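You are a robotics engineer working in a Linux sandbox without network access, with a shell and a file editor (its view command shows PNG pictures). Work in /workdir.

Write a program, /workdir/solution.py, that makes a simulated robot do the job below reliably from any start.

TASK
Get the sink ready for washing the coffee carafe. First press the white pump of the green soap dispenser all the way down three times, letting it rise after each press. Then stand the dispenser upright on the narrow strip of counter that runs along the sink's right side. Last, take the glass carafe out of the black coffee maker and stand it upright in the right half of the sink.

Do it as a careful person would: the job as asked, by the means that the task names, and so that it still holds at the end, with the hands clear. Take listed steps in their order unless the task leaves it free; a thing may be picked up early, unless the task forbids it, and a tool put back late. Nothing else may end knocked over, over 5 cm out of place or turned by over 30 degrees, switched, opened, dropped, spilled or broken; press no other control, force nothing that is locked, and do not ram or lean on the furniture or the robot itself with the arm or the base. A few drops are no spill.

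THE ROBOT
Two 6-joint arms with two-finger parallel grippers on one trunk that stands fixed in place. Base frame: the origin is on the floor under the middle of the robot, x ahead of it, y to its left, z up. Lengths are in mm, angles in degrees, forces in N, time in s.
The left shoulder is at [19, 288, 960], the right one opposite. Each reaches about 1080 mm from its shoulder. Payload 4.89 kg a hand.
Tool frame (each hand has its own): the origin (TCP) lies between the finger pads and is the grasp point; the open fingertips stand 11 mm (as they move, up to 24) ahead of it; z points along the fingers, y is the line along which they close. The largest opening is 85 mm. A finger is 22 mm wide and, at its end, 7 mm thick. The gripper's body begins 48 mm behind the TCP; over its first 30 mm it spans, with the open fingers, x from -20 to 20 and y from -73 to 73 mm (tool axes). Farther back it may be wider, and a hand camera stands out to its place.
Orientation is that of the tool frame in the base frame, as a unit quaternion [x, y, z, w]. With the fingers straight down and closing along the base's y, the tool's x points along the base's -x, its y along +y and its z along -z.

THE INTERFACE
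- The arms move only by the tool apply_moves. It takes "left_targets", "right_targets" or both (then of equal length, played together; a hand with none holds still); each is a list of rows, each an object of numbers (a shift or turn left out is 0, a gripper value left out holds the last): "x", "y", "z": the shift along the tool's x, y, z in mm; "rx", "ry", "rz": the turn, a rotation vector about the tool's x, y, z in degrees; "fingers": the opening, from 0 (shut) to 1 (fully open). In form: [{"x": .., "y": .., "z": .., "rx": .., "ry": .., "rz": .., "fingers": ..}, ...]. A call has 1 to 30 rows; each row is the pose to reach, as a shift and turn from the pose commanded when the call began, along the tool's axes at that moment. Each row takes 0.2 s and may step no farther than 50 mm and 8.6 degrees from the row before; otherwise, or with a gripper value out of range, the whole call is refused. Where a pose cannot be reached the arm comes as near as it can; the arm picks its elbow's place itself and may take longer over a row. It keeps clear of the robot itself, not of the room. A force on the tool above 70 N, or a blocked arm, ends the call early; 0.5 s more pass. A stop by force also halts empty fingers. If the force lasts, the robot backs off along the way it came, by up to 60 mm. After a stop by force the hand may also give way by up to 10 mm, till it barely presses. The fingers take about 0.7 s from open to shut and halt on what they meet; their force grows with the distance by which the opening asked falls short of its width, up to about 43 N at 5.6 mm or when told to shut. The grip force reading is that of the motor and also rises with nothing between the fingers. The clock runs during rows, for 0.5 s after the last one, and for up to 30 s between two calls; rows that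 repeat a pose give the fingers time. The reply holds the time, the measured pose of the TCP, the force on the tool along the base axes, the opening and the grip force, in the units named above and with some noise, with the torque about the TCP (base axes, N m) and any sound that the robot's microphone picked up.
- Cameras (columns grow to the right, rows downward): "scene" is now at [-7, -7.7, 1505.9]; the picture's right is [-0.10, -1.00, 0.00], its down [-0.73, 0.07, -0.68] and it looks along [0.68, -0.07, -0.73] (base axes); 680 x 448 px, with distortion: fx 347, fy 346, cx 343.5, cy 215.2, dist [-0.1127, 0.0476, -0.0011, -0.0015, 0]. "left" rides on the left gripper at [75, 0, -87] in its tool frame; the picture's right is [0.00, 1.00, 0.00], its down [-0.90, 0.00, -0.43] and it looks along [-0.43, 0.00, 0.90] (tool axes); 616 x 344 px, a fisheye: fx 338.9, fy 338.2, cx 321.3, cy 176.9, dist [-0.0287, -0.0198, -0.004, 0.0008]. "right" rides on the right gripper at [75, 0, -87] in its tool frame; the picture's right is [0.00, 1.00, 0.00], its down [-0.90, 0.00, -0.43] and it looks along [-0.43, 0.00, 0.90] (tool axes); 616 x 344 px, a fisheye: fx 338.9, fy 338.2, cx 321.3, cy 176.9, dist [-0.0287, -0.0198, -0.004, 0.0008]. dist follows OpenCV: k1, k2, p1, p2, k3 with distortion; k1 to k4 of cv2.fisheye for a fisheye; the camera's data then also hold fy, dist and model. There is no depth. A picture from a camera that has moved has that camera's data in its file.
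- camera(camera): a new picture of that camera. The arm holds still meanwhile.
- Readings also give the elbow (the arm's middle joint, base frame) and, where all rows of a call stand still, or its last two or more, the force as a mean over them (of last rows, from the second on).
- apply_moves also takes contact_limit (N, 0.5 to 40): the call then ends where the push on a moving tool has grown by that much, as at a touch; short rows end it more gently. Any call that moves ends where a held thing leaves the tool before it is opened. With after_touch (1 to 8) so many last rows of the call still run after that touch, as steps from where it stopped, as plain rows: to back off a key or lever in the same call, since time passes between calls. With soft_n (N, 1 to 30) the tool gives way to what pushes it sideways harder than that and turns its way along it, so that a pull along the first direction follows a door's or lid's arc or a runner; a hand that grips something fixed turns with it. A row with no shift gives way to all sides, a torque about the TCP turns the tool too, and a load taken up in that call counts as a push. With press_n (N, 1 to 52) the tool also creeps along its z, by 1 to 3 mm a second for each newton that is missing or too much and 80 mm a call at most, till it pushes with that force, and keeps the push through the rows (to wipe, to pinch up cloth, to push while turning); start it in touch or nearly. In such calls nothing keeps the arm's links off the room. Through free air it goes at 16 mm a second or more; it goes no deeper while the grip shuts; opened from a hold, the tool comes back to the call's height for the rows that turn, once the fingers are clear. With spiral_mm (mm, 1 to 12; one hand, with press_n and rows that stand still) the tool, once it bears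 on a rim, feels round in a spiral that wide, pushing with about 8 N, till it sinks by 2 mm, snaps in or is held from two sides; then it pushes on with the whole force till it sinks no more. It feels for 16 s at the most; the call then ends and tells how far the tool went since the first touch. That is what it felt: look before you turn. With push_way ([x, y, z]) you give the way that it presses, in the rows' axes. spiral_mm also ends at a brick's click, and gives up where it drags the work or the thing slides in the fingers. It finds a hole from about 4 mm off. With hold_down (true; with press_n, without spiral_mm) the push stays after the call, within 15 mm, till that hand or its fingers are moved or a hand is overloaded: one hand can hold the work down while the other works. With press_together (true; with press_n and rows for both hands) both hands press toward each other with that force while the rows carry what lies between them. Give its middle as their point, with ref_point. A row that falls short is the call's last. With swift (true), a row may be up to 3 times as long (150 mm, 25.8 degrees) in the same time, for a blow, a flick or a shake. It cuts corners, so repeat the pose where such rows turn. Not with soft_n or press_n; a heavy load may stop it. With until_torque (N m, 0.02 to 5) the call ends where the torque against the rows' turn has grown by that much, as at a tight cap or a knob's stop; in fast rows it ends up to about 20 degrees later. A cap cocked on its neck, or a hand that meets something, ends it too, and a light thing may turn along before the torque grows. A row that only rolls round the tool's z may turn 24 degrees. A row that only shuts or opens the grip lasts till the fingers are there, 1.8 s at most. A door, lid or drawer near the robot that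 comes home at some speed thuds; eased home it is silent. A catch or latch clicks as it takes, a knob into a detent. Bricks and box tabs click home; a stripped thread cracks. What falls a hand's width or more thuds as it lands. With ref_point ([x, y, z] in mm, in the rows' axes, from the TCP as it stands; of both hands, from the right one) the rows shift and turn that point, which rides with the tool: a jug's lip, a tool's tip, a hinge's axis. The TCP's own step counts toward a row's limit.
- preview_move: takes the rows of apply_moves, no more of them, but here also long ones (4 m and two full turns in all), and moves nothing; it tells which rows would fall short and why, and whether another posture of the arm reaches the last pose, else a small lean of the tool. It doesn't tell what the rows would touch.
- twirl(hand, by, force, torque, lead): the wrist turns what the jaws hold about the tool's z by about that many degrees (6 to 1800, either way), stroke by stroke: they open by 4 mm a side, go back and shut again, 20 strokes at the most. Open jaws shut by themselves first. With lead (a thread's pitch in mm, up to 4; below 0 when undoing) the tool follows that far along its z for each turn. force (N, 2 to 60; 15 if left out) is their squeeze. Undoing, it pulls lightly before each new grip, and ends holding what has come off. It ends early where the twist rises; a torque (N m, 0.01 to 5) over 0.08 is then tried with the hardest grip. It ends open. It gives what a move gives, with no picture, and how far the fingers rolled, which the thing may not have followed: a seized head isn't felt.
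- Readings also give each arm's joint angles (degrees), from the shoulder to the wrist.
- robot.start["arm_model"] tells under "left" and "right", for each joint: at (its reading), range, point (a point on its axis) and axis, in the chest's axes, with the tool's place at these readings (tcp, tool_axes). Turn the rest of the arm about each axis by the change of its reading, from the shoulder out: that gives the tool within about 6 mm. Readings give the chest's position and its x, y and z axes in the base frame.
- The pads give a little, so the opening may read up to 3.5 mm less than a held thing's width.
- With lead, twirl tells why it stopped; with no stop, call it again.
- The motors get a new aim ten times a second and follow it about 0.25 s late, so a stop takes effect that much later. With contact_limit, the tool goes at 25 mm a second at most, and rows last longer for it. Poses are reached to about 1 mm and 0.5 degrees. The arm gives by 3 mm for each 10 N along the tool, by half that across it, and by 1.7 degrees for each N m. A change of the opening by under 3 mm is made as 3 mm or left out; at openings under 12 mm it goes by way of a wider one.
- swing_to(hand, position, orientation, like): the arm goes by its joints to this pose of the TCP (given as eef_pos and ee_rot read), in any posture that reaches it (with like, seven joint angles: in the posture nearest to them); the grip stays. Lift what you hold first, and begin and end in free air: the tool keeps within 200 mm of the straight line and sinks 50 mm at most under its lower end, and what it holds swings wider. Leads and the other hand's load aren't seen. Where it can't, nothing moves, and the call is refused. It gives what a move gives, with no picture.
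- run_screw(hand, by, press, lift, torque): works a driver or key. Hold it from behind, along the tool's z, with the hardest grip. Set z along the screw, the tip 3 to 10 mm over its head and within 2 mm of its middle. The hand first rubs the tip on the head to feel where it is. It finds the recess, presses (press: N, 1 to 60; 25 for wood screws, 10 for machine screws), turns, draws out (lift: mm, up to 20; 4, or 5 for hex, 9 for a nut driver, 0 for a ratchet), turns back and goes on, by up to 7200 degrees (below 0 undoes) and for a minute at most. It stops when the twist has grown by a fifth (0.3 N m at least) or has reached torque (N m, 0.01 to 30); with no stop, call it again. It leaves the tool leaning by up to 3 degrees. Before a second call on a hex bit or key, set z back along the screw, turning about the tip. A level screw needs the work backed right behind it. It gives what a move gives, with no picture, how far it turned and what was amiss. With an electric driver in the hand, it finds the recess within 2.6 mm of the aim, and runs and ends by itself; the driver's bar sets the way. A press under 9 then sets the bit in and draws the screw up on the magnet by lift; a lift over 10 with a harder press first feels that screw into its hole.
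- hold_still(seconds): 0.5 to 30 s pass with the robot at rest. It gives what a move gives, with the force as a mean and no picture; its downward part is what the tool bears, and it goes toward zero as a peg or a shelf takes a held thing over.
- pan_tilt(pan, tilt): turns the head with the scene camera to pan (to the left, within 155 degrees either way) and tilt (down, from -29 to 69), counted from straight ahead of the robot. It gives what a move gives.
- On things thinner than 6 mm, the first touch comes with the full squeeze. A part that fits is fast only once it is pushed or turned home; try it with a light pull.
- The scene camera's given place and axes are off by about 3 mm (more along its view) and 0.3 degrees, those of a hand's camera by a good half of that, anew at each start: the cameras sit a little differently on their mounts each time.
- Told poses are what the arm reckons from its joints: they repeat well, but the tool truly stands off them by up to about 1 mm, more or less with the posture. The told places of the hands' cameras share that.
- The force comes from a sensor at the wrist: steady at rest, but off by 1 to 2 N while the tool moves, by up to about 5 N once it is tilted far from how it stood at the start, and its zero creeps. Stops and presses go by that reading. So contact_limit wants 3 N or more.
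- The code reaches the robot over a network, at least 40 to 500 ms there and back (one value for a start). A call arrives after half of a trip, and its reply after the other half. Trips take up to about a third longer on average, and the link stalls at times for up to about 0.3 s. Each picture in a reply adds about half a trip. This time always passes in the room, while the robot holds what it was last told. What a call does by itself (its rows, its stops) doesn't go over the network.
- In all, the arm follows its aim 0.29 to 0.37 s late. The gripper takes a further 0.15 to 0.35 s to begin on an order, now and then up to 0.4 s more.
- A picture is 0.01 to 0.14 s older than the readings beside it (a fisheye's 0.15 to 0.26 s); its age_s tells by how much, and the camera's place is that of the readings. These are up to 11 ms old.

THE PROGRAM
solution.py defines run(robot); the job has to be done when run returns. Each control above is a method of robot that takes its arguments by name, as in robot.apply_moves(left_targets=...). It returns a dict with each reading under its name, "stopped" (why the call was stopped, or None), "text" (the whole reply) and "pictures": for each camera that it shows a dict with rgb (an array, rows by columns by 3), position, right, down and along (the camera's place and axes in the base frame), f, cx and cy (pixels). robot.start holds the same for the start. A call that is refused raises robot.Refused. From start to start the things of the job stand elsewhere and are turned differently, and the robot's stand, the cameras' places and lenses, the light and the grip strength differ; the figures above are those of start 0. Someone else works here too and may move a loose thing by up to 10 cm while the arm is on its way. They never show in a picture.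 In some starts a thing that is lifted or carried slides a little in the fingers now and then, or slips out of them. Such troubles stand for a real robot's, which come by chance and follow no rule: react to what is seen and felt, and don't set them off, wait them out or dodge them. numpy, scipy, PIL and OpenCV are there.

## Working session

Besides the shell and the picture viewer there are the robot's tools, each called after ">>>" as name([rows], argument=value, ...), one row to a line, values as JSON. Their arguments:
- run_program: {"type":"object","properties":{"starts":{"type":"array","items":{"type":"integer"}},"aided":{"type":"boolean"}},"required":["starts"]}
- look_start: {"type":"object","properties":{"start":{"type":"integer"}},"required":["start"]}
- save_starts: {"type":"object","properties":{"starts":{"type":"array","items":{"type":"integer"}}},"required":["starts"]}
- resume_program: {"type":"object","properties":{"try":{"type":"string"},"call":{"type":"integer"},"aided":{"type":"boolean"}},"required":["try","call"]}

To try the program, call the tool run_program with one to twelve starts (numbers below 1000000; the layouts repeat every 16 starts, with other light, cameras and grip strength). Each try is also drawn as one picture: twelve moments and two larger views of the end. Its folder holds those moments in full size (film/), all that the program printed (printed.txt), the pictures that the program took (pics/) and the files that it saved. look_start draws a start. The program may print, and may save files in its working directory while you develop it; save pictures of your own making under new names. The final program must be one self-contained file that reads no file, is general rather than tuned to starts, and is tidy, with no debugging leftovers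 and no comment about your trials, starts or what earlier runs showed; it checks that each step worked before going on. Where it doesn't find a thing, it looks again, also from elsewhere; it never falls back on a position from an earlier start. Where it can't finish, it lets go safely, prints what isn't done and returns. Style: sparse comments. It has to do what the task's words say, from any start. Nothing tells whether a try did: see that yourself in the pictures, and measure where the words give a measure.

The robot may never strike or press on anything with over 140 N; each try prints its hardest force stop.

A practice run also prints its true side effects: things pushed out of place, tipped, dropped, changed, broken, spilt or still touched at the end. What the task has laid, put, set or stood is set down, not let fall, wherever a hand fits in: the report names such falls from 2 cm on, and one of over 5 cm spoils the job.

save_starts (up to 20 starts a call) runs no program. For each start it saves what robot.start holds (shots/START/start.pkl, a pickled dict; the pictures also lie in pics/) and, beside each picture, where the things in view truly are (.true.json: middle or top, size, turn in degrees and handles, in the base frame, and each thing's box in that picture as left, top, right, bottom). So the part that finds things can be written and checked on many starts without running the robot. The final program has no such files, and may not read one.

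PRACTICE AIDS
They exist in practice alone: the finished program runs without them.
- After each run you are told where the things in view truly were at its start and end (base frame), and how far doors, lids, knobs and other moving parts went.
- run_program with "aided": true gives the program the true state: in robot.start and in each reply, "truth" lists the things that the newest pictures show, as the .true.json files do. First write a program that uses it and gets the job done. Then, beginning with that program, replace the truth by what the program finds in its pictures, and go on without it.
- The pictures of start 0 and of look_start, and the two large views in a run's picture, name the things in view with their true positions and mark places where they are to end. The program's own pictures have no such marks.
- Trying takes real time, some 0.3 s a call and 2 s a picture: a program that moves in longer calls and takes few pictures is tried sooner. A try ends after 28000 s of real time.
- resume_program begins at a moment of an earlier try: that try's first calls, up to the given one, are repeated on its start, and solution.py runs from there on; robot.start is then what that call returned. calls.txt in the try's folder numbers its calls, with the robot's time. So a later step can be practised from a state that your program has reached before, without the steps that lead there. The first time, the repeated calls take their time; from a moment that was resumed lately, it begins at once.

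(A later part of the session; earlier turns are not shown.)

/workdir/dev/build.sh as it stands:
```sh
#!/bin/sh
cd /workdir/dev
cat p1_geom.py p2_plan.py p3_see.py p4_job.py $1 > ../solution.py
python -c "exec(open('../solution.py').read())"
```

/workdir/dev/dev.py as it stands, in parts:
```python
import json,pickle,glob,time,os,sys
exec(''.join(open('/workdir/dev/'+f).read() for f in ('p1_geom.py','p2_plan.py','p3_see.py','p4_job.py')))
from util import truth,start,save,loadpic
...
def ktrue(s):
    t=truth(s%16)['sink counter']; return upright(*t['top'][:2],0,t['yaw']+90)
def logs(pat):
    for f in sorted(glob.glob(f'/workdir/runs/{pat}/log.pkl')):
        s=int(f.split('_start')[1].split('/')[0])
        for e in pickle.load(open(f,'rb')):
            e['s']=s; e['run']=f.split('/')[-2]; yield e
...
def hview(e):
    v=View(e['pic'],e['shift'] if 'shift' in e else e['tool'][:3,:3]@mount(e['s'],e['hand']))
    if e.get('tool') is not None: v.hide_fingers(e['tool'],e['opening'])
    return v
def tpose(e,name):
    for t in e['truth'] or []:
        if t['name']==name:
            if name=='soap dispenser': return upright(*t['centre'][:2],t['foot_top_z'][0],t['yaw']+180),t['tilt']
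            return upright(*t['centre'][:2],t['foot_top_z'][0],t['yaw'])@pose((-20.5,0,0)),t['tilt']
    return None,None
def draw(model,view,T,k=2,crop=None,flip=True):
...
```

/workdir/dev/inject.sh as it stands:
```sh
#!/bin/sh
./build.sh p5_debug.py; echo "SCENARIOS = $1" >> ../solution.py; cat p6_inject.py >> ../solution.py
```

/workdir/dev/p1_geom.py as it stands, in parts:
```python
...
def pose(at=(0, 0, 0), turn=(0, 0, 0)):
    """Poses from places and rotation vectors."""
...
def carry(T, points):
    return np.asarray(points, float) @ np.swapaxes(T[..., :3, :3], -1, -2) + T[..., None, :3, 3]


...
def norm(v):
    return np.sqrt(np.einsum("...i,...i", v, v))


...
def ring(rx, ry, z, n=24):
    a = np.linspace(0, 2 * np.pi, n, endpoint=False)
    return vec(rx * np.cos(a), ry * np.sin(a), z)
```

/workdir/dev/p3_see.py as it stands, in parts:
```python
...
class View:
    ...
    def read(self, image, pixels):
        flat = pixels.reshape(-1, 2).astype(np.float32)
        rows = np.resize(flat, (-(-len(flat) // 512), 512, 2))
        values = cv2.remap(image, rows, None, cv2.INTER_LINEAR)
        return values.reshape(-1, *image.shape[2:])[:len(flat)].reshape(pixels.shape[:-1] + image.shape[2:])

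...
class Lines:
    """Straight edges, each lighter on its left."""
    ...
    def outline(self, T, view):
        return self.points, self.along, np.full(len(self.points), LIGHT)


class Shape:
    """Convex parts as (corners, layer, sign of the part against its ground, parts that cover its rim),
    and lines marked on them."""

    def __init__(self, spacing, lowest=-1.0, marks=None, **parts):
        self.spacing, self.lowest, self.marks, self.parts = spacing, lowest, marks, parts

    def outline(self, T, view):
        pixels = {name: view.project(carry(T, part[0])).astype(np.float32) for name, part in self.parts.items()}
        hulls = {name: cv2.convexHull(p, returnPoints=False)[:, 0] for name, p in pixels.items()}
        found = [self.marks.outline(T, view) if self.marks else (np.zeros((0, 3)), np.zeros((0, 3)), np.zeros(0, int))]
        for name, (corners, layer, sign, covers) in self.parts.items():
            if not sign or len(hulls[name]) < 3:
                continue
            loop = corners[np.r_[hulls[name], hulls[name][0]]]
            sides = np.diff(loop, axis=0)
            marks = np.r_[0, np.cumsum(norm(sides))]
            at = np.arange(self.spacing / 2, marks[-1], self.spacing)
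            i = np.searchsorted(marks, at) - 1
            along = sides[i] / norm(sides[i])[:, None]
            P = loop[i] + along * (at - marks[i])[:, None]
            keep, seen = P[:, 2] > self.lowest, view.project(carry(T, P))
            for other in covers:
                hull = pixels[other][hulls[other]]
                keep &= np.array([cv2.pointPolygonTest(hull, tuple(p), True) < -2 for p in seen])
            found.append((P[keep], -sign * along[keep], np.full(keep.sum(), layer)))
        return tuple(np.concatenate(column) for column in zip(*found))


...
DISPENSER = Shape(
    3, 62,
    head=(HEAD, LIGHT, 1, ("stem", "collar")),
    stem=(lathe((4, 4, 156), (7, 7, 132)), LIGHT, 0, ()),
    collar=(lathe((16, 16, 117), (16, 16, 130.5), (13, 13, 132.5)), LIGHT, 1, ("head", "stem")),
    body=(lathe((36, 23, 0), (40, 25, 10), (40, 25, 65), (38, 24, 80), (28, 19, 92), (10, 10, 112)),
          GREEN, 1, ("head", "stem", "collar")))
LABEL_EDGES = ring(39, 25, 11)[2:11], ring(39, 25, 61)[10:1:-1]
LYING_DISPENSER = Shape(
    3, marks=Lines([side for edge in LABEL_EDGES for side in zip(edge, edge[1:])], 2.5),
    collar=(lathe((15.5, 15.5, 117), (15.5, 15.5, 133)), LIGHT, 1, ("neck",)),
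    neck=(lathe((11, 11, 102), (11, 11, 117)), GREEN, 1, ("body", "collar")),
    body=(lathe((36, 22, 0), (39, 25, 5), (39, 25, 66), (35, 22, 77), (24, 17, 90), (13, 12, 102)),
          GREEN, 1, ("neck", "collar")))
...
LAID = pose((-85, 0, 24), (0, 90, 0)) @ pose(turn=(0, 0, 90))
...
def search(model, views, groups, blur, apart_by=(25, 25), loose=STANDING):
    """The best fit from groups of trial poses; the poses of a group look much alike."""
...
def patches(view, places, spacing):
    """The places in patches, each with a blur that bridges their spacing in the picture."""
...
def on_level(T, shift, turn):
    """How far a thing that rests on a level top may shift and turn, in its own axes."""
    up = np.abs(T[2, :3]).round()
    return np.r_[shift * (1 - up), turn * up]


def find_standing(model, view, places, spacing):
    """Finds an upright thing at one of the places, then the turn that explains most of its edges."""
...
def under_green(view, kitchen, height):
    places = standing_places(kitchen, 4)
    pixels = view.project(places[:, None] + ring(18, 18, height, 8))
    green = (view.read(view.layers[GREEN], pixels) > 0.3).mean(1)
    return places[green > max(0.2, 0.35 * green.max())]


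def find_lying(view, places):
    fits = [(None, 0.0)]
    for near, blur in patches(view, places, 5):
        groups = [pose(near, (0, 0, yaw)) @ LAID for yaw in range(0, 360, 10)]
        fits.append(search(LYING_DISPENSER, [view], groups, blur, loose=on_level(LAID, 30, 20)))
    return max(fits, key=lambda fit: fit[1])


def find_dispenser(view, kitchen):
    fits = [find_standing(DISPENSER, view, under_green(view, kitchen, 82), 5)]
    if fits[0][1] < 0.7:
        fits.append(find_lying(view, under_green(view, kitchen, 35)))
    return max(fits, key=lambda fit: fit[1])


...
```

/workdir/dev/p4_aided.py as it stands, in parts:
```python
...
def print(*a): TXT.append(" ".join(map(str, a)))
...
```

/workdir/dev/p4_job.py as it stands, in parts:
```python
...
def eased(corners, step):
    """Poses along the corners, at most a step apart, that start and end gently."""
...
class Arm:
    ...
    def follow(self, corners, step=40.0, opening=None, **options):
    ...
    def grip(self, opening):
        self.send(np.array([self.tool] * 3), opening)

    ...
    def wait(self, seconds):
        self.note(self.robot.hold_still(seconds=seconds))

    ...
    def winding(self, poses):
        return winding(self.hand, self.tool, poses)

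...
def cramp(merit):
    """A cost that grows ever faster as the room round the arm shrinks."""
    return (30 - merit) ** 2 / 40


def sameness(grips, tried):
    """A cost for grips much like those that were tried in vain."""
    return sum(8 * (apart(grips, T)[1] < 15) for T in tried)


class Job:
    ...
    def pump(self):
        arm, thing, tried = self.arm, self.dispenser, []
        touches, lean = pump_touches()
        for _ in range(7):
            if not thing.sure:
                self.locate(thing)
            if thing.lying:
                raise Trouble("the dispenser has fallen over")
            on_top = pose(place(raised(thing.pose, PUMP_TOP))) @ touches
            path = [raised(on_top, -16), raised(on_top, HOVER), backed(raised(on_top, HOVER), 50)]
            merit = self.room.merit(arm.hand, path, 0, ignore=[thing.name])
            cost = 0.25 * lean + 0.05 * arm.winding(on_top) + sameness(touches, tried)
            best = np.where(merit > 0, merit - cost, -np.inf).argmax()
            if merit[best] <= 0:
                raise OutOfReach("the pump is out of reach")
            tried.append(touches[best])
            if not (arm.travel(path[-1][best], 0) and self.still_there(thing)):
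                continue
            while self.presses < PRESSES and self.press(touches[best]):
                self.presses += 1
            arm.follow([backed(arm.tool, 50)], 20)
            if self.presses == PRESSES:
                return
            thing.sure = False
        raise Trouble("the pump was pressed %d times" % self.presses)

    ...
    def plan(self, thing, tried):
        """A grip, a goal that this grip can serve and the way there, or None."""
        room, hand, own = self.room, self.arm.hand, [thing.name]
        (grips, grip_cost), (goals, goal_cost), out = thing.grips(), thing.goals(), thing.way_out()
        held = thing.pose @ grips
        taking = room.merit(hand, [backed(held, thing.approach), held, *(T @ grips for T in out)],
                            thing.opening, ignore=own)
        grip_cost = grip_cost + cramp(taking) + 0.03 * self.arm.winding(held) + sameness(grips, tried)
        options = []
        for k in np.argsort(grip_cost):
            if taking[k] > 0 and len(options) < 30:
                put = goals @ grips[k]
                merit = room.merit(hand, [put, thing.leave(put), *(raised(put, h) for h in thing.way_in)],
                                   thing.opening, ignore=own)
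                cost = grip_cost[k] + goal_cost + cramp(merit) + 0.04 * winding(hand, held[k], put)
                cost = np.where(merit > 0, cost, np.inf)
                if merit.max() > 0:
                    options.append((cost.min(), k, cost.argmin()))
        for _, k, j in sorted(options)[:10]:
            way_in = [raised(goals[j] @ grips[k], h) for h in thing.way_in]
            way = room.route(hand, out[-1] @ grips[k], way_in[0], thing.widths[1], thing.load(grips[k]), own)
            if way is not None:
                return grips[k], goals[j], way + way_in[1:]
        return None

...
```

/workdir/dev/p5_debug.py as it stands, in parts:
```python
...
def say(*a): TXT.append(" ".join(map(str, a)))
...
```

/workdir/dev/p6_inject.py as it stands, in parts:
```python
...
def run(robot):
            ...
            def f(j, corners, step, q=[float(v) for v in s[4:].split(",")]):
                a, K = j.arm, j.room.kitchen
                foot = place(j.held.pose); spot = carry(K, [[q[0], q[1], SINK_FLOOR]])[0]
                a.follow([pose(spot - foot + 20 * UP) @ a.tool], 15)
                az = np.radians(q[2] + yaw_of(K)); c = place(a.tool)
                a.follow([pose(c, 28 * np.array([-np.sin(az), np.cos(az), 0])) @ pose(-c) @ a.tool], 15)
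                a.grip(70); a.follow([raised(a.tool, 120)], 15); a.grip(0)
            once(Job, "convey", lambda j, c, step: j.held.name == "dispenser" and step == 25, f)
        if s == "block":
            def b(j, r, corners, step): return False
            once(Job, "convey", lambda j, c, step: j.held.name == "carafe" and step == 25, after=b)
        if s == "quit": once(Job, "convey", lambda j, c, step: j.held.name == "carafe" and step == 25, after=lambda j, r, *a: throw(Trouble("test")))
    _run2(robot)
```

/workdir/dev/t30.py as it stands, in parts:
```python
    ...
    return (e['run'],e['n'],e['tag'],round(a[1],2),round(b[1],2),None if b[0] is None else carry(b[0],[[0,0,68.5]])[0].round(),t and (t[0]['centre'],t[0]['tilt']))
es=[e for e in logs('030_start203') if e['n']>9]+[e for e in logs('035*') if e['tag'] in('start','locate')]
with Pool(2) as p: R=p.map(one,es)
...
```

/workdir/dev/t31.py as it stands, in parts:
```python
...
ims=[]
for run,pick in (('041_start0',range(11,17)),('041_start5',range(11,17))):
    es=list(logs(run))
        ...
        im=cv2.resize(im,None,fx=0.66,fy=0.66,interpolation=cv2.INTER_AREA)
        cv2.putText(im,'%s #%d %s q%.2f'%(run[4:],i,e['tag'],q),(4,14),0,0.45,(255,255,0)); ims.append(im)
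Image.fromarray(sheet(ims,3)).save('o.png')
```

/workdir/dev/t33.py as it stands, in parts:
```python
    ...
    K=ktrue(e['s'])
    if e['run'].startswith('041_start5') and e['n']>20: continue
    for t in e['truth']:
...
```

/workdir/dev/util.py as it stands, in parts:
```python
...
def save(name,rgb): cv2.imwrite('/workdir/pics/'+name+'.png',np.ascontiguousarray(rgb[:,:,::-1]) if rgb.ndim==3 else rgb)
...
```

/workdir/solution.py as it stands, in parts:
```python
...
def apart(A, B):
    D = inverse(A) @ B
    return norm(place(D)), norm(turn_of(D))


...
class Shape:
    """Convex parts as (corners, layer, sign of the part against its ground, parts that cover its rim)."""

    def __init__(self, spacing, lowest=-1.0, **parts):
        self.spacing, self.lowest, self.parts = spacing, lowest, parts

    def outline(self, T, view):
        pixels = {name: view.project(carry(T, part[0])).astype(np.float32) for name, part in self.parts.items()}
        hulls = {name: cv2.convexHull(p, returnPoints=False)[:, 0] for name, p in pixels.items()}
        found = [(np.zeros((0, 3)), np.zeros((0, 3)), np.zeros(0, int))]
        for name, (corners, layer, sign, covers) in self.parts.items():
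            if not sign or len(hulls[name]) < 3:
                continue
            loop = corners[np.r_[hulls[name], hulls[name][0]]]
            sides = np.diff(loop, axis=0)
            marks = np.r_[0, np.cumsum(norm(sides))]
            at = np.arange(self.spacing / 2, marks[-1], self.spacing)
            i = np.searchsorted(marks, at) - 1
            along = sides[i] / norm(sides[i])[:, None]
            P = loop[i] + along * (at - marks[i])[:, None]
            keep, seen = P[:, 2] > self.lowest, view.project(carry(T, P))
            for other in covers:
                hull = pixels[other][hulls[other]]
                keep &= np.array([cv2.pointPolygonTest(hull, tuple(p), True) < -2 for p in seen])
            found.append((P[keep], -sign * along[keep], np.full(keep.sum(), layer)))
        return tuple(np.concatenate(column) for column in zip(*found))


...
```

```bash
cd /workdir/dev; cat > t35.py <<'E'
from dev import *
from PIL import Image
ims=[]
es=list(logs('041_start0'))
for e in es[11:19]:
    v=hview(e); K=ktrue(e['s'])
    T,q=find_lying(v,under_green(v,K,35))
    if T is None: continue
    im=draw(LYING_DISPENSER,v,T,3,(400,330))
    cv2.putText(im,'#%d %s q%.2f'%(e['n'],e['tag'],q),(4,14),0,0.45,(255,255,0)); ims.append(im)
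Image.fromarray(sheet(ims,3)).save('o.png')
E
python t35.py
```

```text
(no output)
```

View /workdir/dev/o.png

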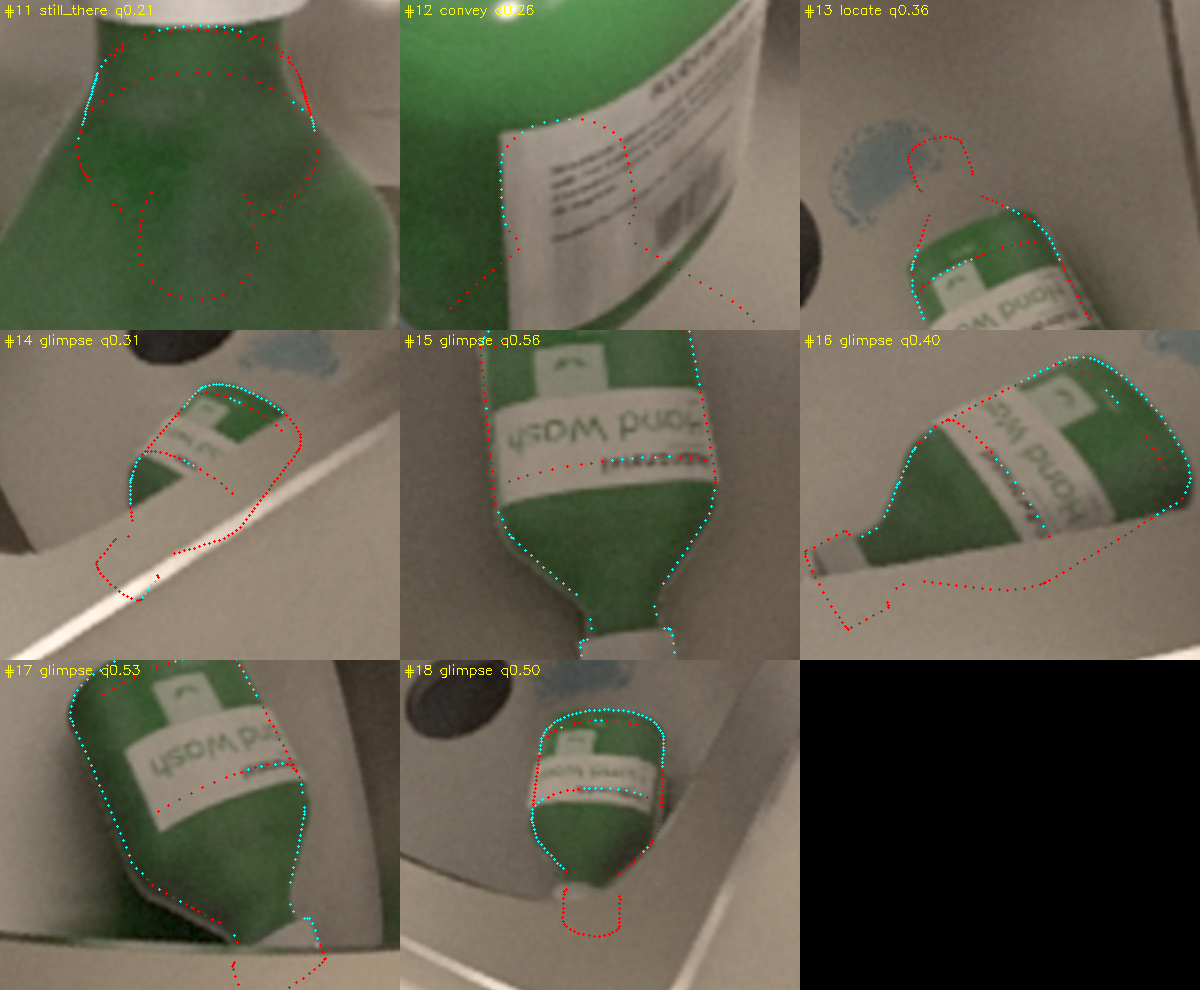

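```bash
cd /workdir/dev; nproc; cat > t36.py <<'E'
from dev import *
from multiprocessing import Pool
import dev
def mk(lo,hi):
    E=ring(39,25,lo)[2:11], ring(39,25,hi)[10:1:-1]
    return Shape(3,marks=Lines([s for e in E for s in zip(e,e[1:])],2.5),**LYING_DISPENSER.parts)
V={'none':Shape(3,**LYING_DISPENSER.parts),'back':mk(11,61),'front':mk(33,68)}
def fl(view,places,M):
    fits=[(None,0.0)]
    for near,blur in patches(view,places,5):
        groups=[pose(near,(0,0,yaw))@LAID for yaw in range(0,360,10)]
        fits.append(search(M,[view],groups,blur,loose=on_level(LAID,30,20)))
    return max(fits,key=lambda f:f[1])
def one(e):
    K=ktrue(e['s']); v=hview(e)
    t=[t for t in e['truth'] or [] if t['name']=='soap dispenser']
    if not t: return None
    pl=under_green(v,K,35)
    out=[]
    for n,M in V.items():
        T,q=fl(v,pl,M)
        err=-1 if T is None else norm(carry(T,[[0,0,68.5]])[0][:2]-np.array(t[0]['centre'][:2]))
        out.append('%s %.2f (%3.0f)'%(n,q,err))
    a=find_standing(DISPENSER,v,under_green(v,K,82),5)
    return '%s #%d %s tilt %d stand %.2f | '%(e['run'],e['n'],e['tag'],t[0]['tilt'],a[1])+' '.join(out)
es=[]
for run in ('041_start0','041_start1','041_start11','041_start14','041_start2','041_start5','030_start203'):
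    n=0
    for e in logs(run):
        t=[t for t in e['truth'] or [] if t['name']=='soap dispenser']
        if t and t[0]['tilt']>60 and e['tag'] in ('locate','glimpse') and n<7: es.append(e); n+=1
with Pool(int(os.cpu_count())) as p: R=p.map(one,es)
for r in R: print(r)
E
OMP_NUM_THREADS=1 timeout 560 python t36.py
```

```text
2
041_start0 #13 locate tilt 90 stand 0.33 | none 0.37 ( 42) back 0.36 ( 54) front 0.40 ( 56)
041_start0 #14 glimpse tilt 90 stand 0.20 | none 0.35 (  3) back 0.31 (  3) front 0.43 (  3)
041_start0 #15 glimpse tilt 90 stand 0.29 | none 0.64 (  2) back 0.56 (  2) front 0.67 (  3)
041_start0 #16 glimpse tilt 90 stand 0.26 | none 0.43 (  1) back 0.40 (  1) front 0.50 (  2)
041_start0 #17 glimpse tilt 90 stand 0.25 | none 0.64 (  2) back 0.53 (  2) front 0.70 (  3)
041_start0 #18 glimpse tilt 90 stand 0.32 | none 0.54 (  3) back 0.50 (  5) front 0.65 (  4)
041_start0 #19 glimpse tilt 90 stand 0.21 | none 0.46 (  4) back 0.42 ( 55) front 0.57 (  4)
041_start11 #13 locate tilt 90 stand 0.32 | none 0.69 (  5) back 0.77 (  5) front 0.58 ( 55)
041_start11 #14 locate tilt 90 stand 0.38 | none 0.71 (  2) back 0.77 (  2) front 0.52 (  2)
041_start11 #15 locate tilt 90 stand 0.29 | none 0.55 (  4) back 0.60 (  5) front 0.53 ( 54)
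041_start11 #16 locate tilt 90 stand 0.25 | none 0.56 (  3) back 0.65 (  4) front 0.46 ( 56)
041_start11 #17 locate tilt 90 stand 0.44 | none 0.71 (  2) back 0.77 (  2) front 0.52 (  2)
041_start11 #18 locate tilt 90 stand 0.21 | none 0.71 (  5) back 0.71 (  6) front 0.54 ( 54)
041_start2 #13 locate tilt 90 stand 0.28 | none 0.65 (  5) back 0.76 (  5) front 0.46 (  5)
041_start2 #14 locate tilt 90 stand 0.37 | none 0.64 (  3) back 0.74 (  3) front 0.48 (  3)
041_start2 #16 locate tilt 90 stand 0.33 | none 0.58 (  2) back 0.71 (  3) front 0.42 (  3)
041_start2 #17 locate tilt 90 stand 0.28 | none 0.68 (  3) back 0.77 (  3) front 0.50 (  3)
041_start5 #17 locate tilt 96 stand 0.00 | none 0.00 ( -1) back 0.00 ( -1) front 0.00 ( -1)
041_start5 #18 glimpse tilt 96 stand 0.38 | none 0.67 (  3) back 0.60 (  4) front 0.61 (  6)
041_start5 #19 glimpse tilt 96 stand 0.33 | none 0.57 (  1) back 0.57 (  4) front 0.59 (  5)
041_start5 #21 locate tilt 96 stand 0.42 | none 0.76 (  2) back 0.61 (  3) front 0.52 (  3)
041_start5 #22 locate tilt 96 stand 0.36 | none 0.60 (  3) back 0.51 (  3) front 0.42 ( 54)
041_start5 #23 glimpse tilt 96 stand 0.23 | none 0.51 (  1) back 0.41 (  4) front 0.42 (  6)
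041_start5 #24 glimpse tilt 96 stand 0.23 | none 0.65 (  1) back 0.55 (  2) front 0.52 (  2)
030_start203 #12 locate tilt 90 stand 0.18 | none 0.52 (  2) back 0.57 (  4) front 0.38 ( 57)
030_start203 #13 glimpse tilt 90 stand 0.19 | none 0.53 (  2) back 0.65 (  2) front 0.41 (  2)
030_start203 #14 glimpse tilt 90 stand 0.24 | none 0.50 (  2) back 0.63 (  1) front 0.33 (  5)
030_start203 #15 glimpse tilt 90 stand 0.33 | none 0.28 (  1) back 0.52 (  3) front 0.34 (  4)
030_start203 #16 glimpse tilt 90 stand 0.23 | none 0.58 (  1) back 0.65 (  2) front 0.50 ( 57)
030_start203 #17 glimpse tilt 90 stand 0.19 | none 0.50 (  2) back 0.60 (  2) front 0.41 ( 56)
030_start203 #18 glimpse tilt 90 stand 0.24 | none 0.54 (  1) back 0.63 (  1) front 0.41 (  1)
```

```bash
cd /workdir/dev; python - <<'E'
import re
s=open('p3_see.py').read()
s=s.replace('''    """Convex parts as (corners, layer, sign of the part against its ground, parts that cover its rim),
    and lines marked on them."""

    def __init__(self, spacing, lowest=-1.0, marks=None, **parts):
        self.spacing, self.lowest, self.marks, self.parts = spacing, lowest, marks, parts
''','''    """Convex parts as (corners, layer, sign of the part against its ground, parts that cover its rim)."""

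    def __init__(self, spacing, lowest=-1.0, **parts):
        self.spacing, self.lowest, self.parts = spacing, lowest, parts
''')
s=s.replace('''        found = [self.marks.outline(T, view) if self.marks else (np.zeros((0, 3)), np.zeros((0, 3)), np.zeros(0, int))]
''','''        found = [(np.zeros((0, 3)), np.zeros((0, 3)), np.zeros(0, int))]
''')
s=s.replace('''LABEL_EDGES = ring(39, 25, 11)[2:11], ring(39, 25, 61)[10:1:-1]
LYING_DISPENSER = Shape(
    3, marks=Lines([side for edge in LABEL_EDGES for side in zip(edge, edge[1:])], 2.5),
''','''LYING_DISPENSER = Shape(
    3,
''')
s=s.replace('''    fits = [find_standing(DISPENSER, view, under_green(view, kitchen, 82), 5)]
    if fits[0][1] < 0.7:
        fits.append(find_lying(view, under_green(view, kitchen, 35)))
    return max(fits, key=lambda fit: fit[1])
''','''    fit = find_standing(DISPENSER, view, under_green(view, kitchen, 82), 5)
    if fit[1] > 0.55:
        return fit
    T, quality = find_lying(view, under_green(view, kitchen, 35))
    # The label takes up about a fifth of the green outline.
    return T, quality / 0.8
''')
open('p3_see.py','w').write(s)
E
diff p3_see.v6 p3_see.py
```

```text
157a158,165
> LYING_DISPENSER = Shape(
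>     3,
>     collar=(lathe((15.5, 15.5, 117), (15.5, 15.5, 133)), LIGHT, 1, ("neck",)),
>     neck=(lathe((11, 11, 102), (11, 11, 117)), GREEN, 1, ("body", "collar")),
>     body=(lathe((36, 22, 0), (39, 25, 5), (39, 25, 66), (35, 22, 77), (24, 17, 90), (13, 12, 102)),
>           GREEN, 1, ("neck", "collar")))
> # The dispenser on its flat side, seen from the point under its shoulder; x points to the pump.
> LAID = pose((-85, 0, 24), (0, 90, 0)) @ pose(turn=(0, 0, 90))
273,275c281,282
< def find_standing(model, view, places, spacing):
<     """Finds an upright thing at one of the places, then the turn that explains most of its edges."""
<     fits = [(None, 0.0)]
---
> def patches(view, places, spacing):
>     """The places in patches, each with a blur that bridges their spacing in the picture."""
279c286,299
<         blur = int(np.clip(0.5 * spacing * view.picture["f"] / norm(near.mean(0) + 90 * UP - view.position), 2, 8))
---
>         distance = norm(near.mean(0) + 90 * UP - view.position)
>         yield near, int(np.clip(0.5 * spacing * view.picture["f"] / distance, 2, 8))
> 
> 
> def on_level(T, shift, turn):
>     """How far a thing that rests on a level top may shift and turn, in its own axes."""
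>     up = np.abs(T[2, :3]).round()
>     return np.r_[shift * (1 - up), turn * up]
> 
> 
> def find_standing(model, view, places, spacing):
>     """Finds an upright thing at one of the places, then the turn that explains most of its edges."""
>     fits = [(None, 0.0)]
>     for near, blur in patches(view, places, spacing):
297c317
< def find_dispenser(view, kitchen):
---
> def under_green(view, kitchen, height):
299c319
<     pixels = view.project(places[:, None] + ring(18, 18, 82, 8))
---
>     pixels = view.project(places[:, None] + ring(18, 18, height, 8))
301c321,338
<     return find_standing(DISPENSER, view, places[green > max(0.2, 0.35 * green.max())], 5)
---
>     return places[green > max(0.2, 0.35 * green.max())]
> 
> 
> def find_lying(view, places):
>     fits = [(None, 0.0)]
>     for near, blur in patches(view, places, 5):
>         groups = [pose(near, (0, 0, yaw)) @ LAID for yaw in range(0, 360, 10)]
>         fits.append(search(LYING_DISPENSER, [view], groups, blur, loose=on_level(LAID, 30, 20)))
>     return max(fits, key=lambda fit: fit[1])
> 
> 
> def find_dispenser(view, kitchen):
>     fit = find_standing(DISPENSER, view, under_green(view, kitchen, 82), 5)
>     if fit[1] > 0.55:
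>         return fit
>     T, quality = find_lying(view, under_green(view, kitchen, 35))
>     # The label takes up about a fifth of the green outline.
>     return T, quality / 0.8
320c357,358
<     return search(model, [view], [T @ upright(x, y, 0, yaw) for yaw in (-5, 0, 5)], 5, (6, 90), (10, 10, 0, 0, 0, 3))
---
>     groups = [pose(vec(x, y, 0)) @ T @ pose(turn=yaw * T[2, :3]) for yaw in (-5, 0, 5)]
>     return search(model, [view], groups, 5, (6, 90), on_level(T, 10, 3))
```

```bash
cd /workdir/dev; python - <<'E'
s=open('p4_job.py').read()
s=s.replace('''def sameness(grips, tried):
    """A cost for grips much like those that were tried in vain."""
    return sum(8 * (apart(grips, T)[1] < 15) for T in tried)
''','''def repeats(grips, tried):
    """How often grips much like each of these were tried in vain."""
    return sum((apart(grips, T)[1] < 15 for T in tried), np.zeros(len(grips)))
''')
s=s.replace('+ sameness(touches, tried)','+ 8 * repeats(touches, tried)')
s=s.replace('''        grip_cost = grip_cost + cramp(taking) + 0.03 * self.arm.winding(held) + sameness(grips, tried)
''','''        failures = repeats(grips, tried)
        grip_cost = grip_cost + cramp(taking) + 0.03 * self.arm.winding(held) + 8 * failures
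''')
s=s.replace('if taking[k] > 0 and len(options) < 30:','if taking[k] > 0 and failures[k] < 3 and len(options) < 30:')
open('p4_job.py','w').write(s)
s=open('p6_inject.py').read()
s=s.replace('''        if s == "block":''','''        if s[:4] == "lose":
            def lose(name={"d": "dispenser", "c": "carafe"}[s[4]], share=float(s[5:])):
                f, done = Job.convey, []
                def g(j, corners, step, **k):
                    if done or step != 25 or j.held.name != name: return f(j, corners, step, **k)
                    done.append(1); say("!! inject lose"); a = j.arm
                    P = eased([a.tool, *corners], 5); a.follow(list(P[:int(share * len(P))][::4]), 25)
                    a.grip(a.opening + 14); a.wait(1.0); a.grip(0); j.held = None
                    return False
                Job.convey = g
            lose()
        if s == "block":''')
open('p6_inject.py','w').write(s)
E
./inject.sh '{0:"fall-10,250,200", 5:"fall60,300,90", 3:"losec0.95", 4:"losec0.6", 6:"losec0.3", 7:"losed0.3", 8:"losed0.6", 9:"losed0.9"}'; grep -n "fall" ../runs/041_start0/solution.py | grep SCEN
```

```text
1475:SCENARIOS = {1:"fall30,230,100", 11:"fall10,220,270", 14:"fall0,230,20", 2:"fall60,170,0", 0:"fall40,220,180", 5:"fall60,220,270"}
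```

```bash
cd /workdir/dev; ./inject.sh '{0:"fall40,220,180", 5:"fall60,220,270", 3:"losec0.95", 4:"losec0.6", 6:"losec0.3", 7:"losed0.3", 8:"losed0.6", 9:"losed0.9"}'; python -c "exec(open('../solution.py').read())" && echo ok
```

```text
ok
```

>>> run_program(starts=[0,5,3,4,6,7,8,9], aided=true)

```text
start 0: the program ran to its end; ended at 370 s after 135 calls; force stops 1, the hardest at 79 N; side effects: hand soap tipped; hand soap was dropped, not set down; soap dispenser was let fall 11 cm into its place; picture: runs/042_start0/film.png
truly, at the start (base frame, mm): soap dispenser pump middle [939.0, 86.0, 918.0], slid to -0.0 (shut 0.0, open 13.0); soap dispenser middle [941.0, 96.0, 828.0], turned 78.0 degrees; sink counter top [704.0, -46.0, 910.0], turned -135.0 degrees; coffee carafe middle [645.0, -383.0, 997.0], turned 138.0 degrees; kitchen sink top [904.0, 70.0, 760.0], turned -135.0 degrees; coffee maker lid middle [651.0, -430.0, 1161.0], turned to -0.0 degrees (shut 0.0, open 58.0); drip coffee maker middle [651.0, -429.0, 1032.0], turned 163.0 degrees; coffee maker switch middle [684.0, -321.0, 927.0], turned to -0.0 degrees (shut 0.0, open 14.0); paper towel roll middle [799.0, -297.0, 1057.0], turned -135.0 degrees
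truly, at the end (base frame, mm): soap dispenser pump middle [952.0, -92.0, 783.0], slid to -0.0 (shut 0.0, open 13.0); soap dispenser middle [954.0, -1.0, 784.0], turned 5.0 degrees; sink counter top [704.0, -46.0, 910.0], turned -135.0 degrees; coffee carafe middle [645.0, -383.0, 997.0], turned 138.0 degrees; kitchen sink top [904.0, 70.0, 760.0], turned -135.0 degrees; lid middle [1001.0, -173.0, 1096.0], turned -125.0 degrees; dish soap bottle middle [1001.0, -173.0, 1007.0], turned -125.0 degrees; soap refill bottle middle [917.0, -249.0, 1034.0], turned -120.0 degrees; sink stopper middle [1083.0, -93.0, 932.0], turned -135.0 degrees; lid middle [917.0, -249.0, 1153.0], turned -120.0 degrees; paper towel roll middle [799.0, -297.0, 1057.0], turned -135.0 degrees; coffee maker lid middle [651.0, -430.0, 1161.0], turned to -0.0 degrees (shut 0.0, open 58.0); drip coffee maker cord middle [833.0, -363.0, 1055.0]; faucet lever middle [1216.0, 40.0, 1125.0], turned to -0.0 degrees (shut 0.0, open 28.0); drip coffee maker middle [651.0, -429.0, 1032.0], turned 163.0 degrees; coffee maker switch middle [684.0, -321.0, 927.0], turned to -0.0 degrees (shut 0.0, open 14.0)
truly, parts that move: soap dispenser pump slides from 0 (shut) to 13 (open) mm: -0 at the start, -0 to 13 on the way, -0 at the end; coffee maker lid turns from 0 (shut) to 58 (open) degrees: -0 at the start, -0 to -0 on the way, -0 at the end; coffee maker switch turns from 0 (shut) to 14 (open) degrees: -0 at the start, -0 to -0 on the way, -0 at the end; faucet lever turns from 0 (shut) to 28 (open) degrees: -0 at the start, -0 to -0 on the way, -0 at the end; outlet test button slides from 0 (shut) to 3 (open) mm: -0 at the start, -0 to -0 on the way, -0 at the end
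Stopped: there is no way to move the dispenser. Not done: stand the dispenser on the strip; stand the carafe in the sink; check that the dispenser still stands on the strip.

start 5: the program ran to its end; ended at 326 s after 124 calls; force stops 0; side effects: none; picture: runs/042_start5/film.png
truly, at the start (base frame, mm): soap dispenser pump middle [556.0, 710.0, 918.0], slid to -0.0 (shut 0.0, open 13.0); soap dispenser middle [563.0, 704.0, 828.0], turned -39.0 degrees; sink counter top [630.0, 415.0, 910.0], turned -90.0 degrees; coffee carafe middle [827.0, 135.0, 997.0], turned -177.0 degrees; kitchen sink top [690.0, 639.0, 760.0], turned -90.0 degrees
truly, at the end (base frame, mm): soap dispenser pump middle [721.0, 415.0, 1068.0], slid to -0.0 (shut 0.0, open 13.0); soap dispenser middle [711.0, 415.0, 978.0], turned -177.0 degrees; sink counter top [630.0, 415.0, 910.0], turned -90.0 degrees; coffee carafe middle [731.0, 649.0, 815.0], turned -160.0 degrees; kitchen sink top [690.0, 639.0, 760.0], turned -90.0 degrees; lid middle [925.0, 422.0, 1153.0], turned -75.0 degrees; paper towel roll middle [875.0, 305.0, 1057.0], turned -90.0 degrees; lid middle [930.0, 535.0, 1096.0], turned -80.0 degrees; drip coffee maker plug middle [982.0, 382.0, 1255.0], turned -90.0 degrees; soap refill bottle middle [925.0, 422.0, 1034.0], turned -75.0 degrees; drip coffee maker cord middle [946.0, 282.0, 1055.0]; dish soap bottle middle [930.0, 535.0, 1007.0], turned -80.0 degrees; coffee maker lid middle [865.0, 106.0, 1161.0], turned to -0.0 degrees (shut 0.0, open 58.0); coffee maker switch middle [811.0, 206.0, 927.0], turned to -0.0 degrees (shut 0.0, open 14.0); sink stopper middle [932.0, 650.0, 932.0], turned -90.0 degrees; drip coffee maker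 middle [863.0, 107.0, 1032.0], turned -152.0 degrees
truly, parts that move: soap dispenser pump slides from 0 (shut) to 13 (open) mm: -0 at the start, -0 to 13 on the way, -0 at the end; faucet lever turns from 0 (shut) to 28 (open) degrees: -0 at the start, -0 to -0 on the way, -0 at the end; coffee maker switch turns from 0 (shut) to 14 (open) degrees: -0 at the start, -0 to -0 on the way, -0 at the end; coffee maker lid turns from 0 (shut) to 58 (open) degrees: -0 at the start, -0 to -0 on the way, -0 at the end
Done.

start 3: the program ran to its end; ended at 287 s after 114 calls; force stops 0; side effects: carafe was dropped, not set down; coffee carafe was let fall 13 cm into its place; picture: runs/042_start3/film.png
truly, at the start (base frame, mm): soap dispenser pump middle [693.0, 734.0, 918.0], slid to -0.0 (shut 0.0, open 13.0); soap dispenser middle [683.0, 736.0, 828.0], turned 172.0 degrees; sink counter top [580.0, 465.0, 910.0], turned -90.0 degrees; coffee carafe middle [777.0, 185.0, 997.0], turned -177.0 degrees; kitchen sink top [640.0, 689.0, 760.0], turned -90.0 degrees
truly, at the end (base frame, mm): soap dispenser pump middle [691.0, 458.0, 1068.0], slid to -0.0 (shut 0.0, open 13.0); soap dispenser middle [681.0, 461.0, 978.0], turned 161.0 degrees; sink counter top [580.0, 465.0, 910.0], turned -90.0 degrees; coffee carafe middle [626.0, 702.0, 815.0], turned 130.0 degrees; lid middle [875.0, 472.0, 1153.0], turned -75.0 degrees; paper towel roll middle [825.0, 355.0, 1057.0], turned -90.0 degrees; lid middle [880.0, 585.0, 1096.0], turned -80.0 degrees; soap refill bottle middle [875.0, 472.0, 1034.0], turned -75.0 degrees; drip coffee maker plug middle [932.0, 432.0, 1255.0], turned -90.0 degrees; outlet test button middle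 [946.0, 462.0, 1267.0], slid to -0.0 (shut 0.0, open 3.0); drip coffee maker cord middle [896.0, 332.0, 1055.0]; dish soap bottle middle [880.0, 585.0, 1007.0], turned -80.0 degrees; coffee maker switch middle [761.0, 256.0, 927.0], turned to -0.0 degrees (shut 0.0, open 14.0); coffee maker lid middle [815.0, 156.0, 1161.0], turned to -0.0 degrees (shut 0.0, open 58.0); sink stopper middle [882.0, 700.0, 932.0], turned -90.0 degrees; drip coffee maker middle [813.0, 157.0, 1032.0], turned -152.0 degrees
truly, parts that move: soap dispenser pump slides from 0 (shut) to 13 (open) mm: -0 at the start, -0 to 13 on the way, -0 at the end; faucet lever turns from 0 (shut) to 28 (open) degrees: -0 at the start, -0 to -0 on the way, -0 at the end; coffee maker switch turns from 0 (shut) to 14 (open) degrees: -0 at the start, -0 to -0 on the way, -0 at the end; outlet test button slides from 0 (shut) to 3 (open) mm: -0 at the start, -0 to -0 on the way, -0 at the end; coffee maker lid turns from 0 (shut) to 58 (open) degrees: -0 at the start, -0 to -0 on the way, -0 at the end
Done.

start 4: the program ran to its end; ended at 247 s after 100 calls; force stops 0; side effects: carafe tipped; fork was pushed out of place; fork was pushed out of place; spoon was pushed out of place; spoon was pushed out of place; carafe was dropped, not set down; picture: runs/042_start4/film.png
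truly, at the start (base frame, mm): soap dispenser pump middle [925.0, 69.0, 918.0], slid to -0.0 (shut 0.0, open 13.0); soap dispenser middle [915.0, 67.0, 828.0], turned -168.0 degrees; sink counter top [739.0, -81.0, 910.0], turned -135.0 degrees; coffee carafe middle [681.0, -419.0, 997.0], turned 138.0 degrees; coffee maker lid middle [687.0, -466.0, 1161.0], turned to -0.0 degrees (shut 0.0, open 58.0); drip coffee maker middle [686.0, -464.0, 1032.0], turned 163.0 degrees
truly, at the end (base frame, mm): soap dispenser pump middle [816.0, -161.0, 1068.0], slid to -0.0 (shut 0.0, open 13.0); soap dispenser middle [807.0, -156.0, 978.0], turned 146.0 degrees; sink counter top [739.0, -81.0, 910.0], turned -135.0 degrees; coffee carafe middle [1123.0, 270.0, 832.0], turned 79.0 degrees; coffee maker lid middle [687.0, -466.0, 1161.0], turned to -0.0 degrees (shut 0.0, open 58.0); drip coffee maker middle [686.0, -464.0, 1032.0], turned 163.0 degrees; small skillet middle [597.0, -717.0, 1229.0], turned -135.0 degrees; coffee maker switch middle [719.0, -356.0, 927.0], turned to -0.0 degrees (shut 0.0, open 14.0)
truly, parts that move: soap dispenser pump slides from 0 (shut) to 13 (open) mm: -0 at the start, -0 to 13 on the way, -0 at the end; coffee maker lid turns from 0 (shut) to 58 (open) degrees: -0 at the start, -0 to -0 on the way, -0 at the end; coffee maker switch turns from 0 (shut) to 14 (open) degrees: -0 at the start, -0 to -0 on the way, -0 at the end; faucet lever turns from 0 (shut) to 28 (open) degrees: -0 at the start, -0 to -0 on the way, -0 at the end; outlet test button slides from 0 (shut) to 3 (open) mm: -0 at the start, -0 to -0 on the way, -0 at the end; outlet reset button slides from 0 (shut) to 3 (open) mm: 3 at the start, 3 to 3 on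 the way, 3 at the end
Stopped: the carafe wasn't found. Not done: stand the carafe in the sink; check that the dispenser still stands on the strip.

start 6: the program ran to its end; ended at 275 s after 99 calls; force stops 0; side effects: carafe tipped; carafe was dropped, not set down; picture: runs/042_start6/film.png
truly, at the start (base frame, mm): soap dispenser pump middle [637.0, 628.0, 918.0], slid to -0.0 (shut 0.0, open 13.0); soap dispenser middle [642.0, 620.0, 828.0], turned -58.0 degrees; sink counter top [530.0, 415.0, 910.0], turned -90.0 degrees; coffee carafe middle [727.0, 135.0, 997.0], turned -177.0 degrees; kitchen sink top [590.0, 639.0, 760.0], turned -90.0 degrees; coffee maker lid middle [765.0, 106.0, 1161.0], turned to -0.0 degrees (shut 0.0, open 58.0); drip coffee maker middle [763.0, 107.0, 1032.0], turned -152.0 degrees
truly, at the end (base frame, mm): soap dispenser pump middle [628.0, 420.0, 1068.0], slid to -0.0 (shut 0.0, open 13.0); soap dispenser middle [630.0, 410.0, 978.0], turned -74.0 degrees; sink counter top [530.0, 415.0, 910.0], turned -90.0 degrees; coffee carafe middle [222.0, -717.0, 44.0], turned -122.0 degrees; kitchen sink top [590.0, 639.0, 760.0], turned -90.0 degrees; coffee maker lid middle [765.0, 106.0, 1161.0], turned to -0.0 degrees (shut 0.0, open 58.0); drip coffee maker middle [763.0, 107.0, 1032.0], turned -152.0 degrees; small skillet middle [879.0, -135.0, 1229.0], turned -90.0 degrees; coffee maker switch middle [711.0, 206.0, 927.0], turned to -0.0 degrees (shut 0.0, open 14.0); paper towel roll middle [775.0, 305.0, 1057.0], turned -90.0 degrees
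truly, parts that move: soap dispenser pump slides from 0 (shut) to 13 (open) mm: -0 at the start, -0 to 13 on the way, -0 at the end; coffee maker lid turns from 0 (shut) to 58 (open) degrees: -0 at the start, -0 to -0 on the way, -0 at the end; faucet lever turns from 0 (shut) to 28 (open) degrees: -0 at the start, -0 to -0 on the way, -0 at the end; coffee maker switch turns from 0 (shut) to 14 (open) degrees: -0 at the start, -0 to -0 on the way, -0 at the end; outlet test button slides from 0 (shut) to 3 (open) mm: -0 at the start, -0 to -0 on the way, -0 at the end; outlet reset button slides from 0 (shut) to 3 (open) mm: 3 at the start, 3 to 3 on the way, 3 at the end
Stopped: the carafe wasn't found. Not done: stand the carafe in the sink; check that the dispenser still stands on the strip.

start 7: the program ran to its end; ended at 295 s after 112 calls; force stops 0; side effects: none; picture: runs/042_start7/film.png
truly, at the start (base frame, mm): soap dispenser pump middle [765.0, 744.0, 918.0], slid to -0.0 (shut 0.0, open 13.0); soap dispenser middle [757.0, 750.0, 828.0], turned 145.0 degrees; sink counter top [580.0, 465.0, 910.0], turned -90.0 degrees; coffee carafe middle [777.0, 185.0, 997.0], turned -177.0 degrees; kitchen sink top [640.0, 689.0, 760.0], turned -90.0 degrees; lid middle [880.0, 585.0, 1096.0], turned -80.0 degrees; lid middle [875.0, 472.0, 1153.0], turned -75.0 degrees; coffee maker lid middle [815.0, 156.0, 1161.0], turned to -0.0 degrees (shut 0.0, open 58.0)
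truly, at the end (base frame, mm): soap dispenser pump middle [687.0, 455.0, 1068.0], slid to -0.0 (shut 0.0, open 13.0); soap dispenser middle [678.0, 459.0, 978.0], turned 152.0 degrees; sink counter top [580.0, 465.0, 910.0], turned -90.0 degrees; coffee carafe middle [647.0, 704.0, 815.0], turned 130.0 degrees; kitchen sink top [640.0, 689.0, 760.0], turned -90.0 degrees; lid middle [875.0, 472.0, 1153.0], turned -75.0 degrees; lid middle [880.0, 585.0, 1096.0], turned -80.0 degrees; paper towel roll middle [825.0, 355.0, 1057.0], turned -90.0 degrees; soap refill bottle middle [875.0, 472.0, 1034.0], turned -75.0 degrees; drip coffee maker plug middle [932.0, 432.0, 1255.0], turned -90.0 degrees; dish soap bottle middle [880.0, 585.0, 1007.0], turned -80.0 degrees; drip coffee maker cord middle [896.0, 332.0, 1055.0]; sink stopper middle [882.0, 700.0, 932.0], turned -90.0 degrees; coffee maker switch middle [761.0, 256.0, 927.0], turned to -0.0 degrees (shut 0.0, open 14.0); coffee maker lid middle [815.0, 156.0, 1161.0], turned to -0.0 degrees (shut 0.0, open 58.0); faucet lever middle [882.0, 887.0, 1125.0], turned to -0.0 degrees (shut 0.0, open 28.0)
truly, parts that move: soap dispenser pump slides from 0 (shut) to 13 (open) mm: -0 at the start, -0 to 13 on the way, -0 at the end; coffee maker lid turns from 0 (shut) to 58 (open) degrees: -0 at the start, -0 to -0 on the way, -0 at the end; faucet lever turns from 0 (shut) to 28 (open) degrees: -0 at the start, -0 to -0 on the way, -0 at the end; coffee maker switch turns from 0 (shut) to 14 (open) degrees: -0 at the start, -0 to -0 on the way, -0 at the end
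Done.

start 8: the program ran to its end; ended at 336 s after 136 calls; force stops 0; side effects: none; picture: runs/042_start8/film.png
truly, at the start (base frame, mm): soap dispenser pump middle [683.0, 675.0, 918.0], slid to -0.0 (shut 0.0, open 13.0); soap dispenser middle [684.0, 665.0, 828.0], turned -86.0 degrees; sink counter top [530.0, 465.0, 910.0], turned -90.0 degrees; coffee carafe middle [727.0, 185.0, 997.0], turned -177.0 degrees; coffee maker lid middle [765.0, 156.0, 1161.0], turned to -0.0 degrees (shut 0.0, open 58.0)
truly, at the end (base frame, mm): soap dispenser pump middle [640.0, 456.0, 1068.0], slid to -0.0 (shut 0.0, open 13.0); soap dispenser middle [630.0, 458.0, 978.0], turned 173.0 degrees; sink counter top [530.0, 465.0, 910.0], turned -90.0 degrees; coffee carafe middle [597.0, 704.0, 815.0], turned 130.0 degrees; kitchen sink top [590.0, 689.0, 760.0], turned -90.0 degrees; lid middle [825.0, 472.0, 1153.0], turned -75.0 degrees; lid middle [830.0, 585.0, 1096.0], turned -80.0 degrees; paper towel roll middle [775.0, 355.0, 1057.0], turned -90.0 degrees; soap refill bottle middle [825.0, 472.0, 1034.0], turned -75.0 degrees; drip coffee maker plug middle [882.0, 432.0, 1255.0], turned -90.0 degrees; dish soap bottle middle [830.0, 585.0, 1007.0], turned -80.0 degrees; drip coffee maker cord middle [846.0, 332.0, 1055.0]; sink stopper middle [832.0, 700.0, 932.0], turned -90.0 degrees; coffee maker switch middle [711.0, 256.0, 927.0], turned to -0.0 degrees (shut 0.0, open 14.0); coffee maker lid middle [765.0, 156.0, 1161.0], turned to -0.0 degrees (shut 0.0, open 58.0); faucet lever middle [832.0, 887.0, 1125.0], turned to -0.0 degrees (shut 0.0, open 28.0)
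truly, parts that move: soap dispenser pump slides from 0 (shut) to 13 (open) mm: -0 at the start, -0 to 13 on the way, -0 at the end; coffee maker lid turns from 0 (shut) to 58 (open) degrees: -0 at the start, -0 to -0 on the way, -0 at the end; faucet lever turns from 0 (shut) to 28 (open) degrees: -0 at the start, -0 to -0 on the way, -0 at the end; coffee maker switch turns from 0 (shut) to 14 (open) degrees: -0 at the start, -0 to -0 on the way, -0 at the end; sink cabinet right door turns from 0 (shut) to 105 (open) degrees: 0 at the start, 0 to 0 on the way, 0 at the end
Done.

start 9: the program ran to its end; ended at 152 s after 65 calls; force stops 0; side effects: hand soap tipped; hand soap was dropped, not set down; soap dispenser was let fall 13 cm into its place; picture: runs/042_start9/film.png
truly, at the start (base frame, mm): soap dispenser pump middle [581.0, 659.0, 918.0], slid to -0.0 (shut 0.0, open 13.0); soap dispenser middle [587.0, 651.0, 828.0], turned -56.0 degrees; sink counter top [580.0, 465.0, 910.0], turned -90.0 degrees; coffee carafe middle [777.0, 185.0, 997.0], turned -177.0 degrees
truly, at the end (base frame, mm): soap dispenser pump middle [849.0, 539.0, 933.0], slid to -0.0 (shut 0.0, open 13.0); soap dispenser middle [765.0, 506.0, 934.0], turned -75.0 degrees; sink counter top [580.0, 465.0, 910.0], turned -90.0 degrees; coffee carafe middle [777.0, 185.0, 997.0], turned -177.0 degrees; kitchen sink top [640.0, 689.0, 760.0], turned -90.0 degrees; lid middle [880.0, 585.0, 1096.0], turned -80.0 degrees; lid middle [875.0, 472.0, 1153.0], turned -75.0 degrees; dish soap bottle middle [880.0, 585.0, 1007.0], turned -80.0 degrees; outlet reset button middle [948.0, 462.0, 1243.0], slid to 3.0 (shut 0.0, open 3.0); soap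 refill bottle middle [875.0, 472.0, 1034.0], turned -75.0 degrees; drip coffee maker plug middle [932.0, 432.0, 1255.0], turned -90.0 degrees; paper towel roll middle [825.0, 355.0, 1057.0], turned -90.0 degrees; sink stopper middle [882.0, 700.0, 932.0], turned -90.0 degrees; faucet lever middle [882.0, 888.0, 1125.0], turned to -0.0 degrees (shut 0.0, open 28.0); drip coffee maker cord middle [896.0, 333.0, 1055.0]; coffee maker switch middle [760.0, 256.0, 927.0], turned to -0.0 degrees (shut 0.0, open 14.0)
truly, parts that move: soap dispenser pump slides from 0 (shut) to 13 (open) mm: -0 at the start, -0 to 13 on the way, -0 at the end; faucet lever turns from 0 (shut) to 28 (open) degrees: -0 at the start, -0 to -0 on the way, -0 at the end; coffee maker switch turns from 0 (shut) to 14 (open) degrees: -0 at the start, -0 to -0 on the way, -0 at the end; coffee maker lid turns from 0 (shut) to 58 (open) degrees: -0 at the start, -0 to -0 on the way, -0 at the end; outlet reset button slides from 0 (shut) to 3 (open) mm: 3 at the start, 3 to 3 on the way, 3 at the end; outlet test button slides from 0 (shut) to 3 (open) mm: -0 at the start, -0 to -0 on the way, -0 at the end
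Stopped: there is no way to move the dispenser. Not done: stand the dispenser on the strip; stand the carafe in the sink; check that the dispenser still stands on the strip.
```

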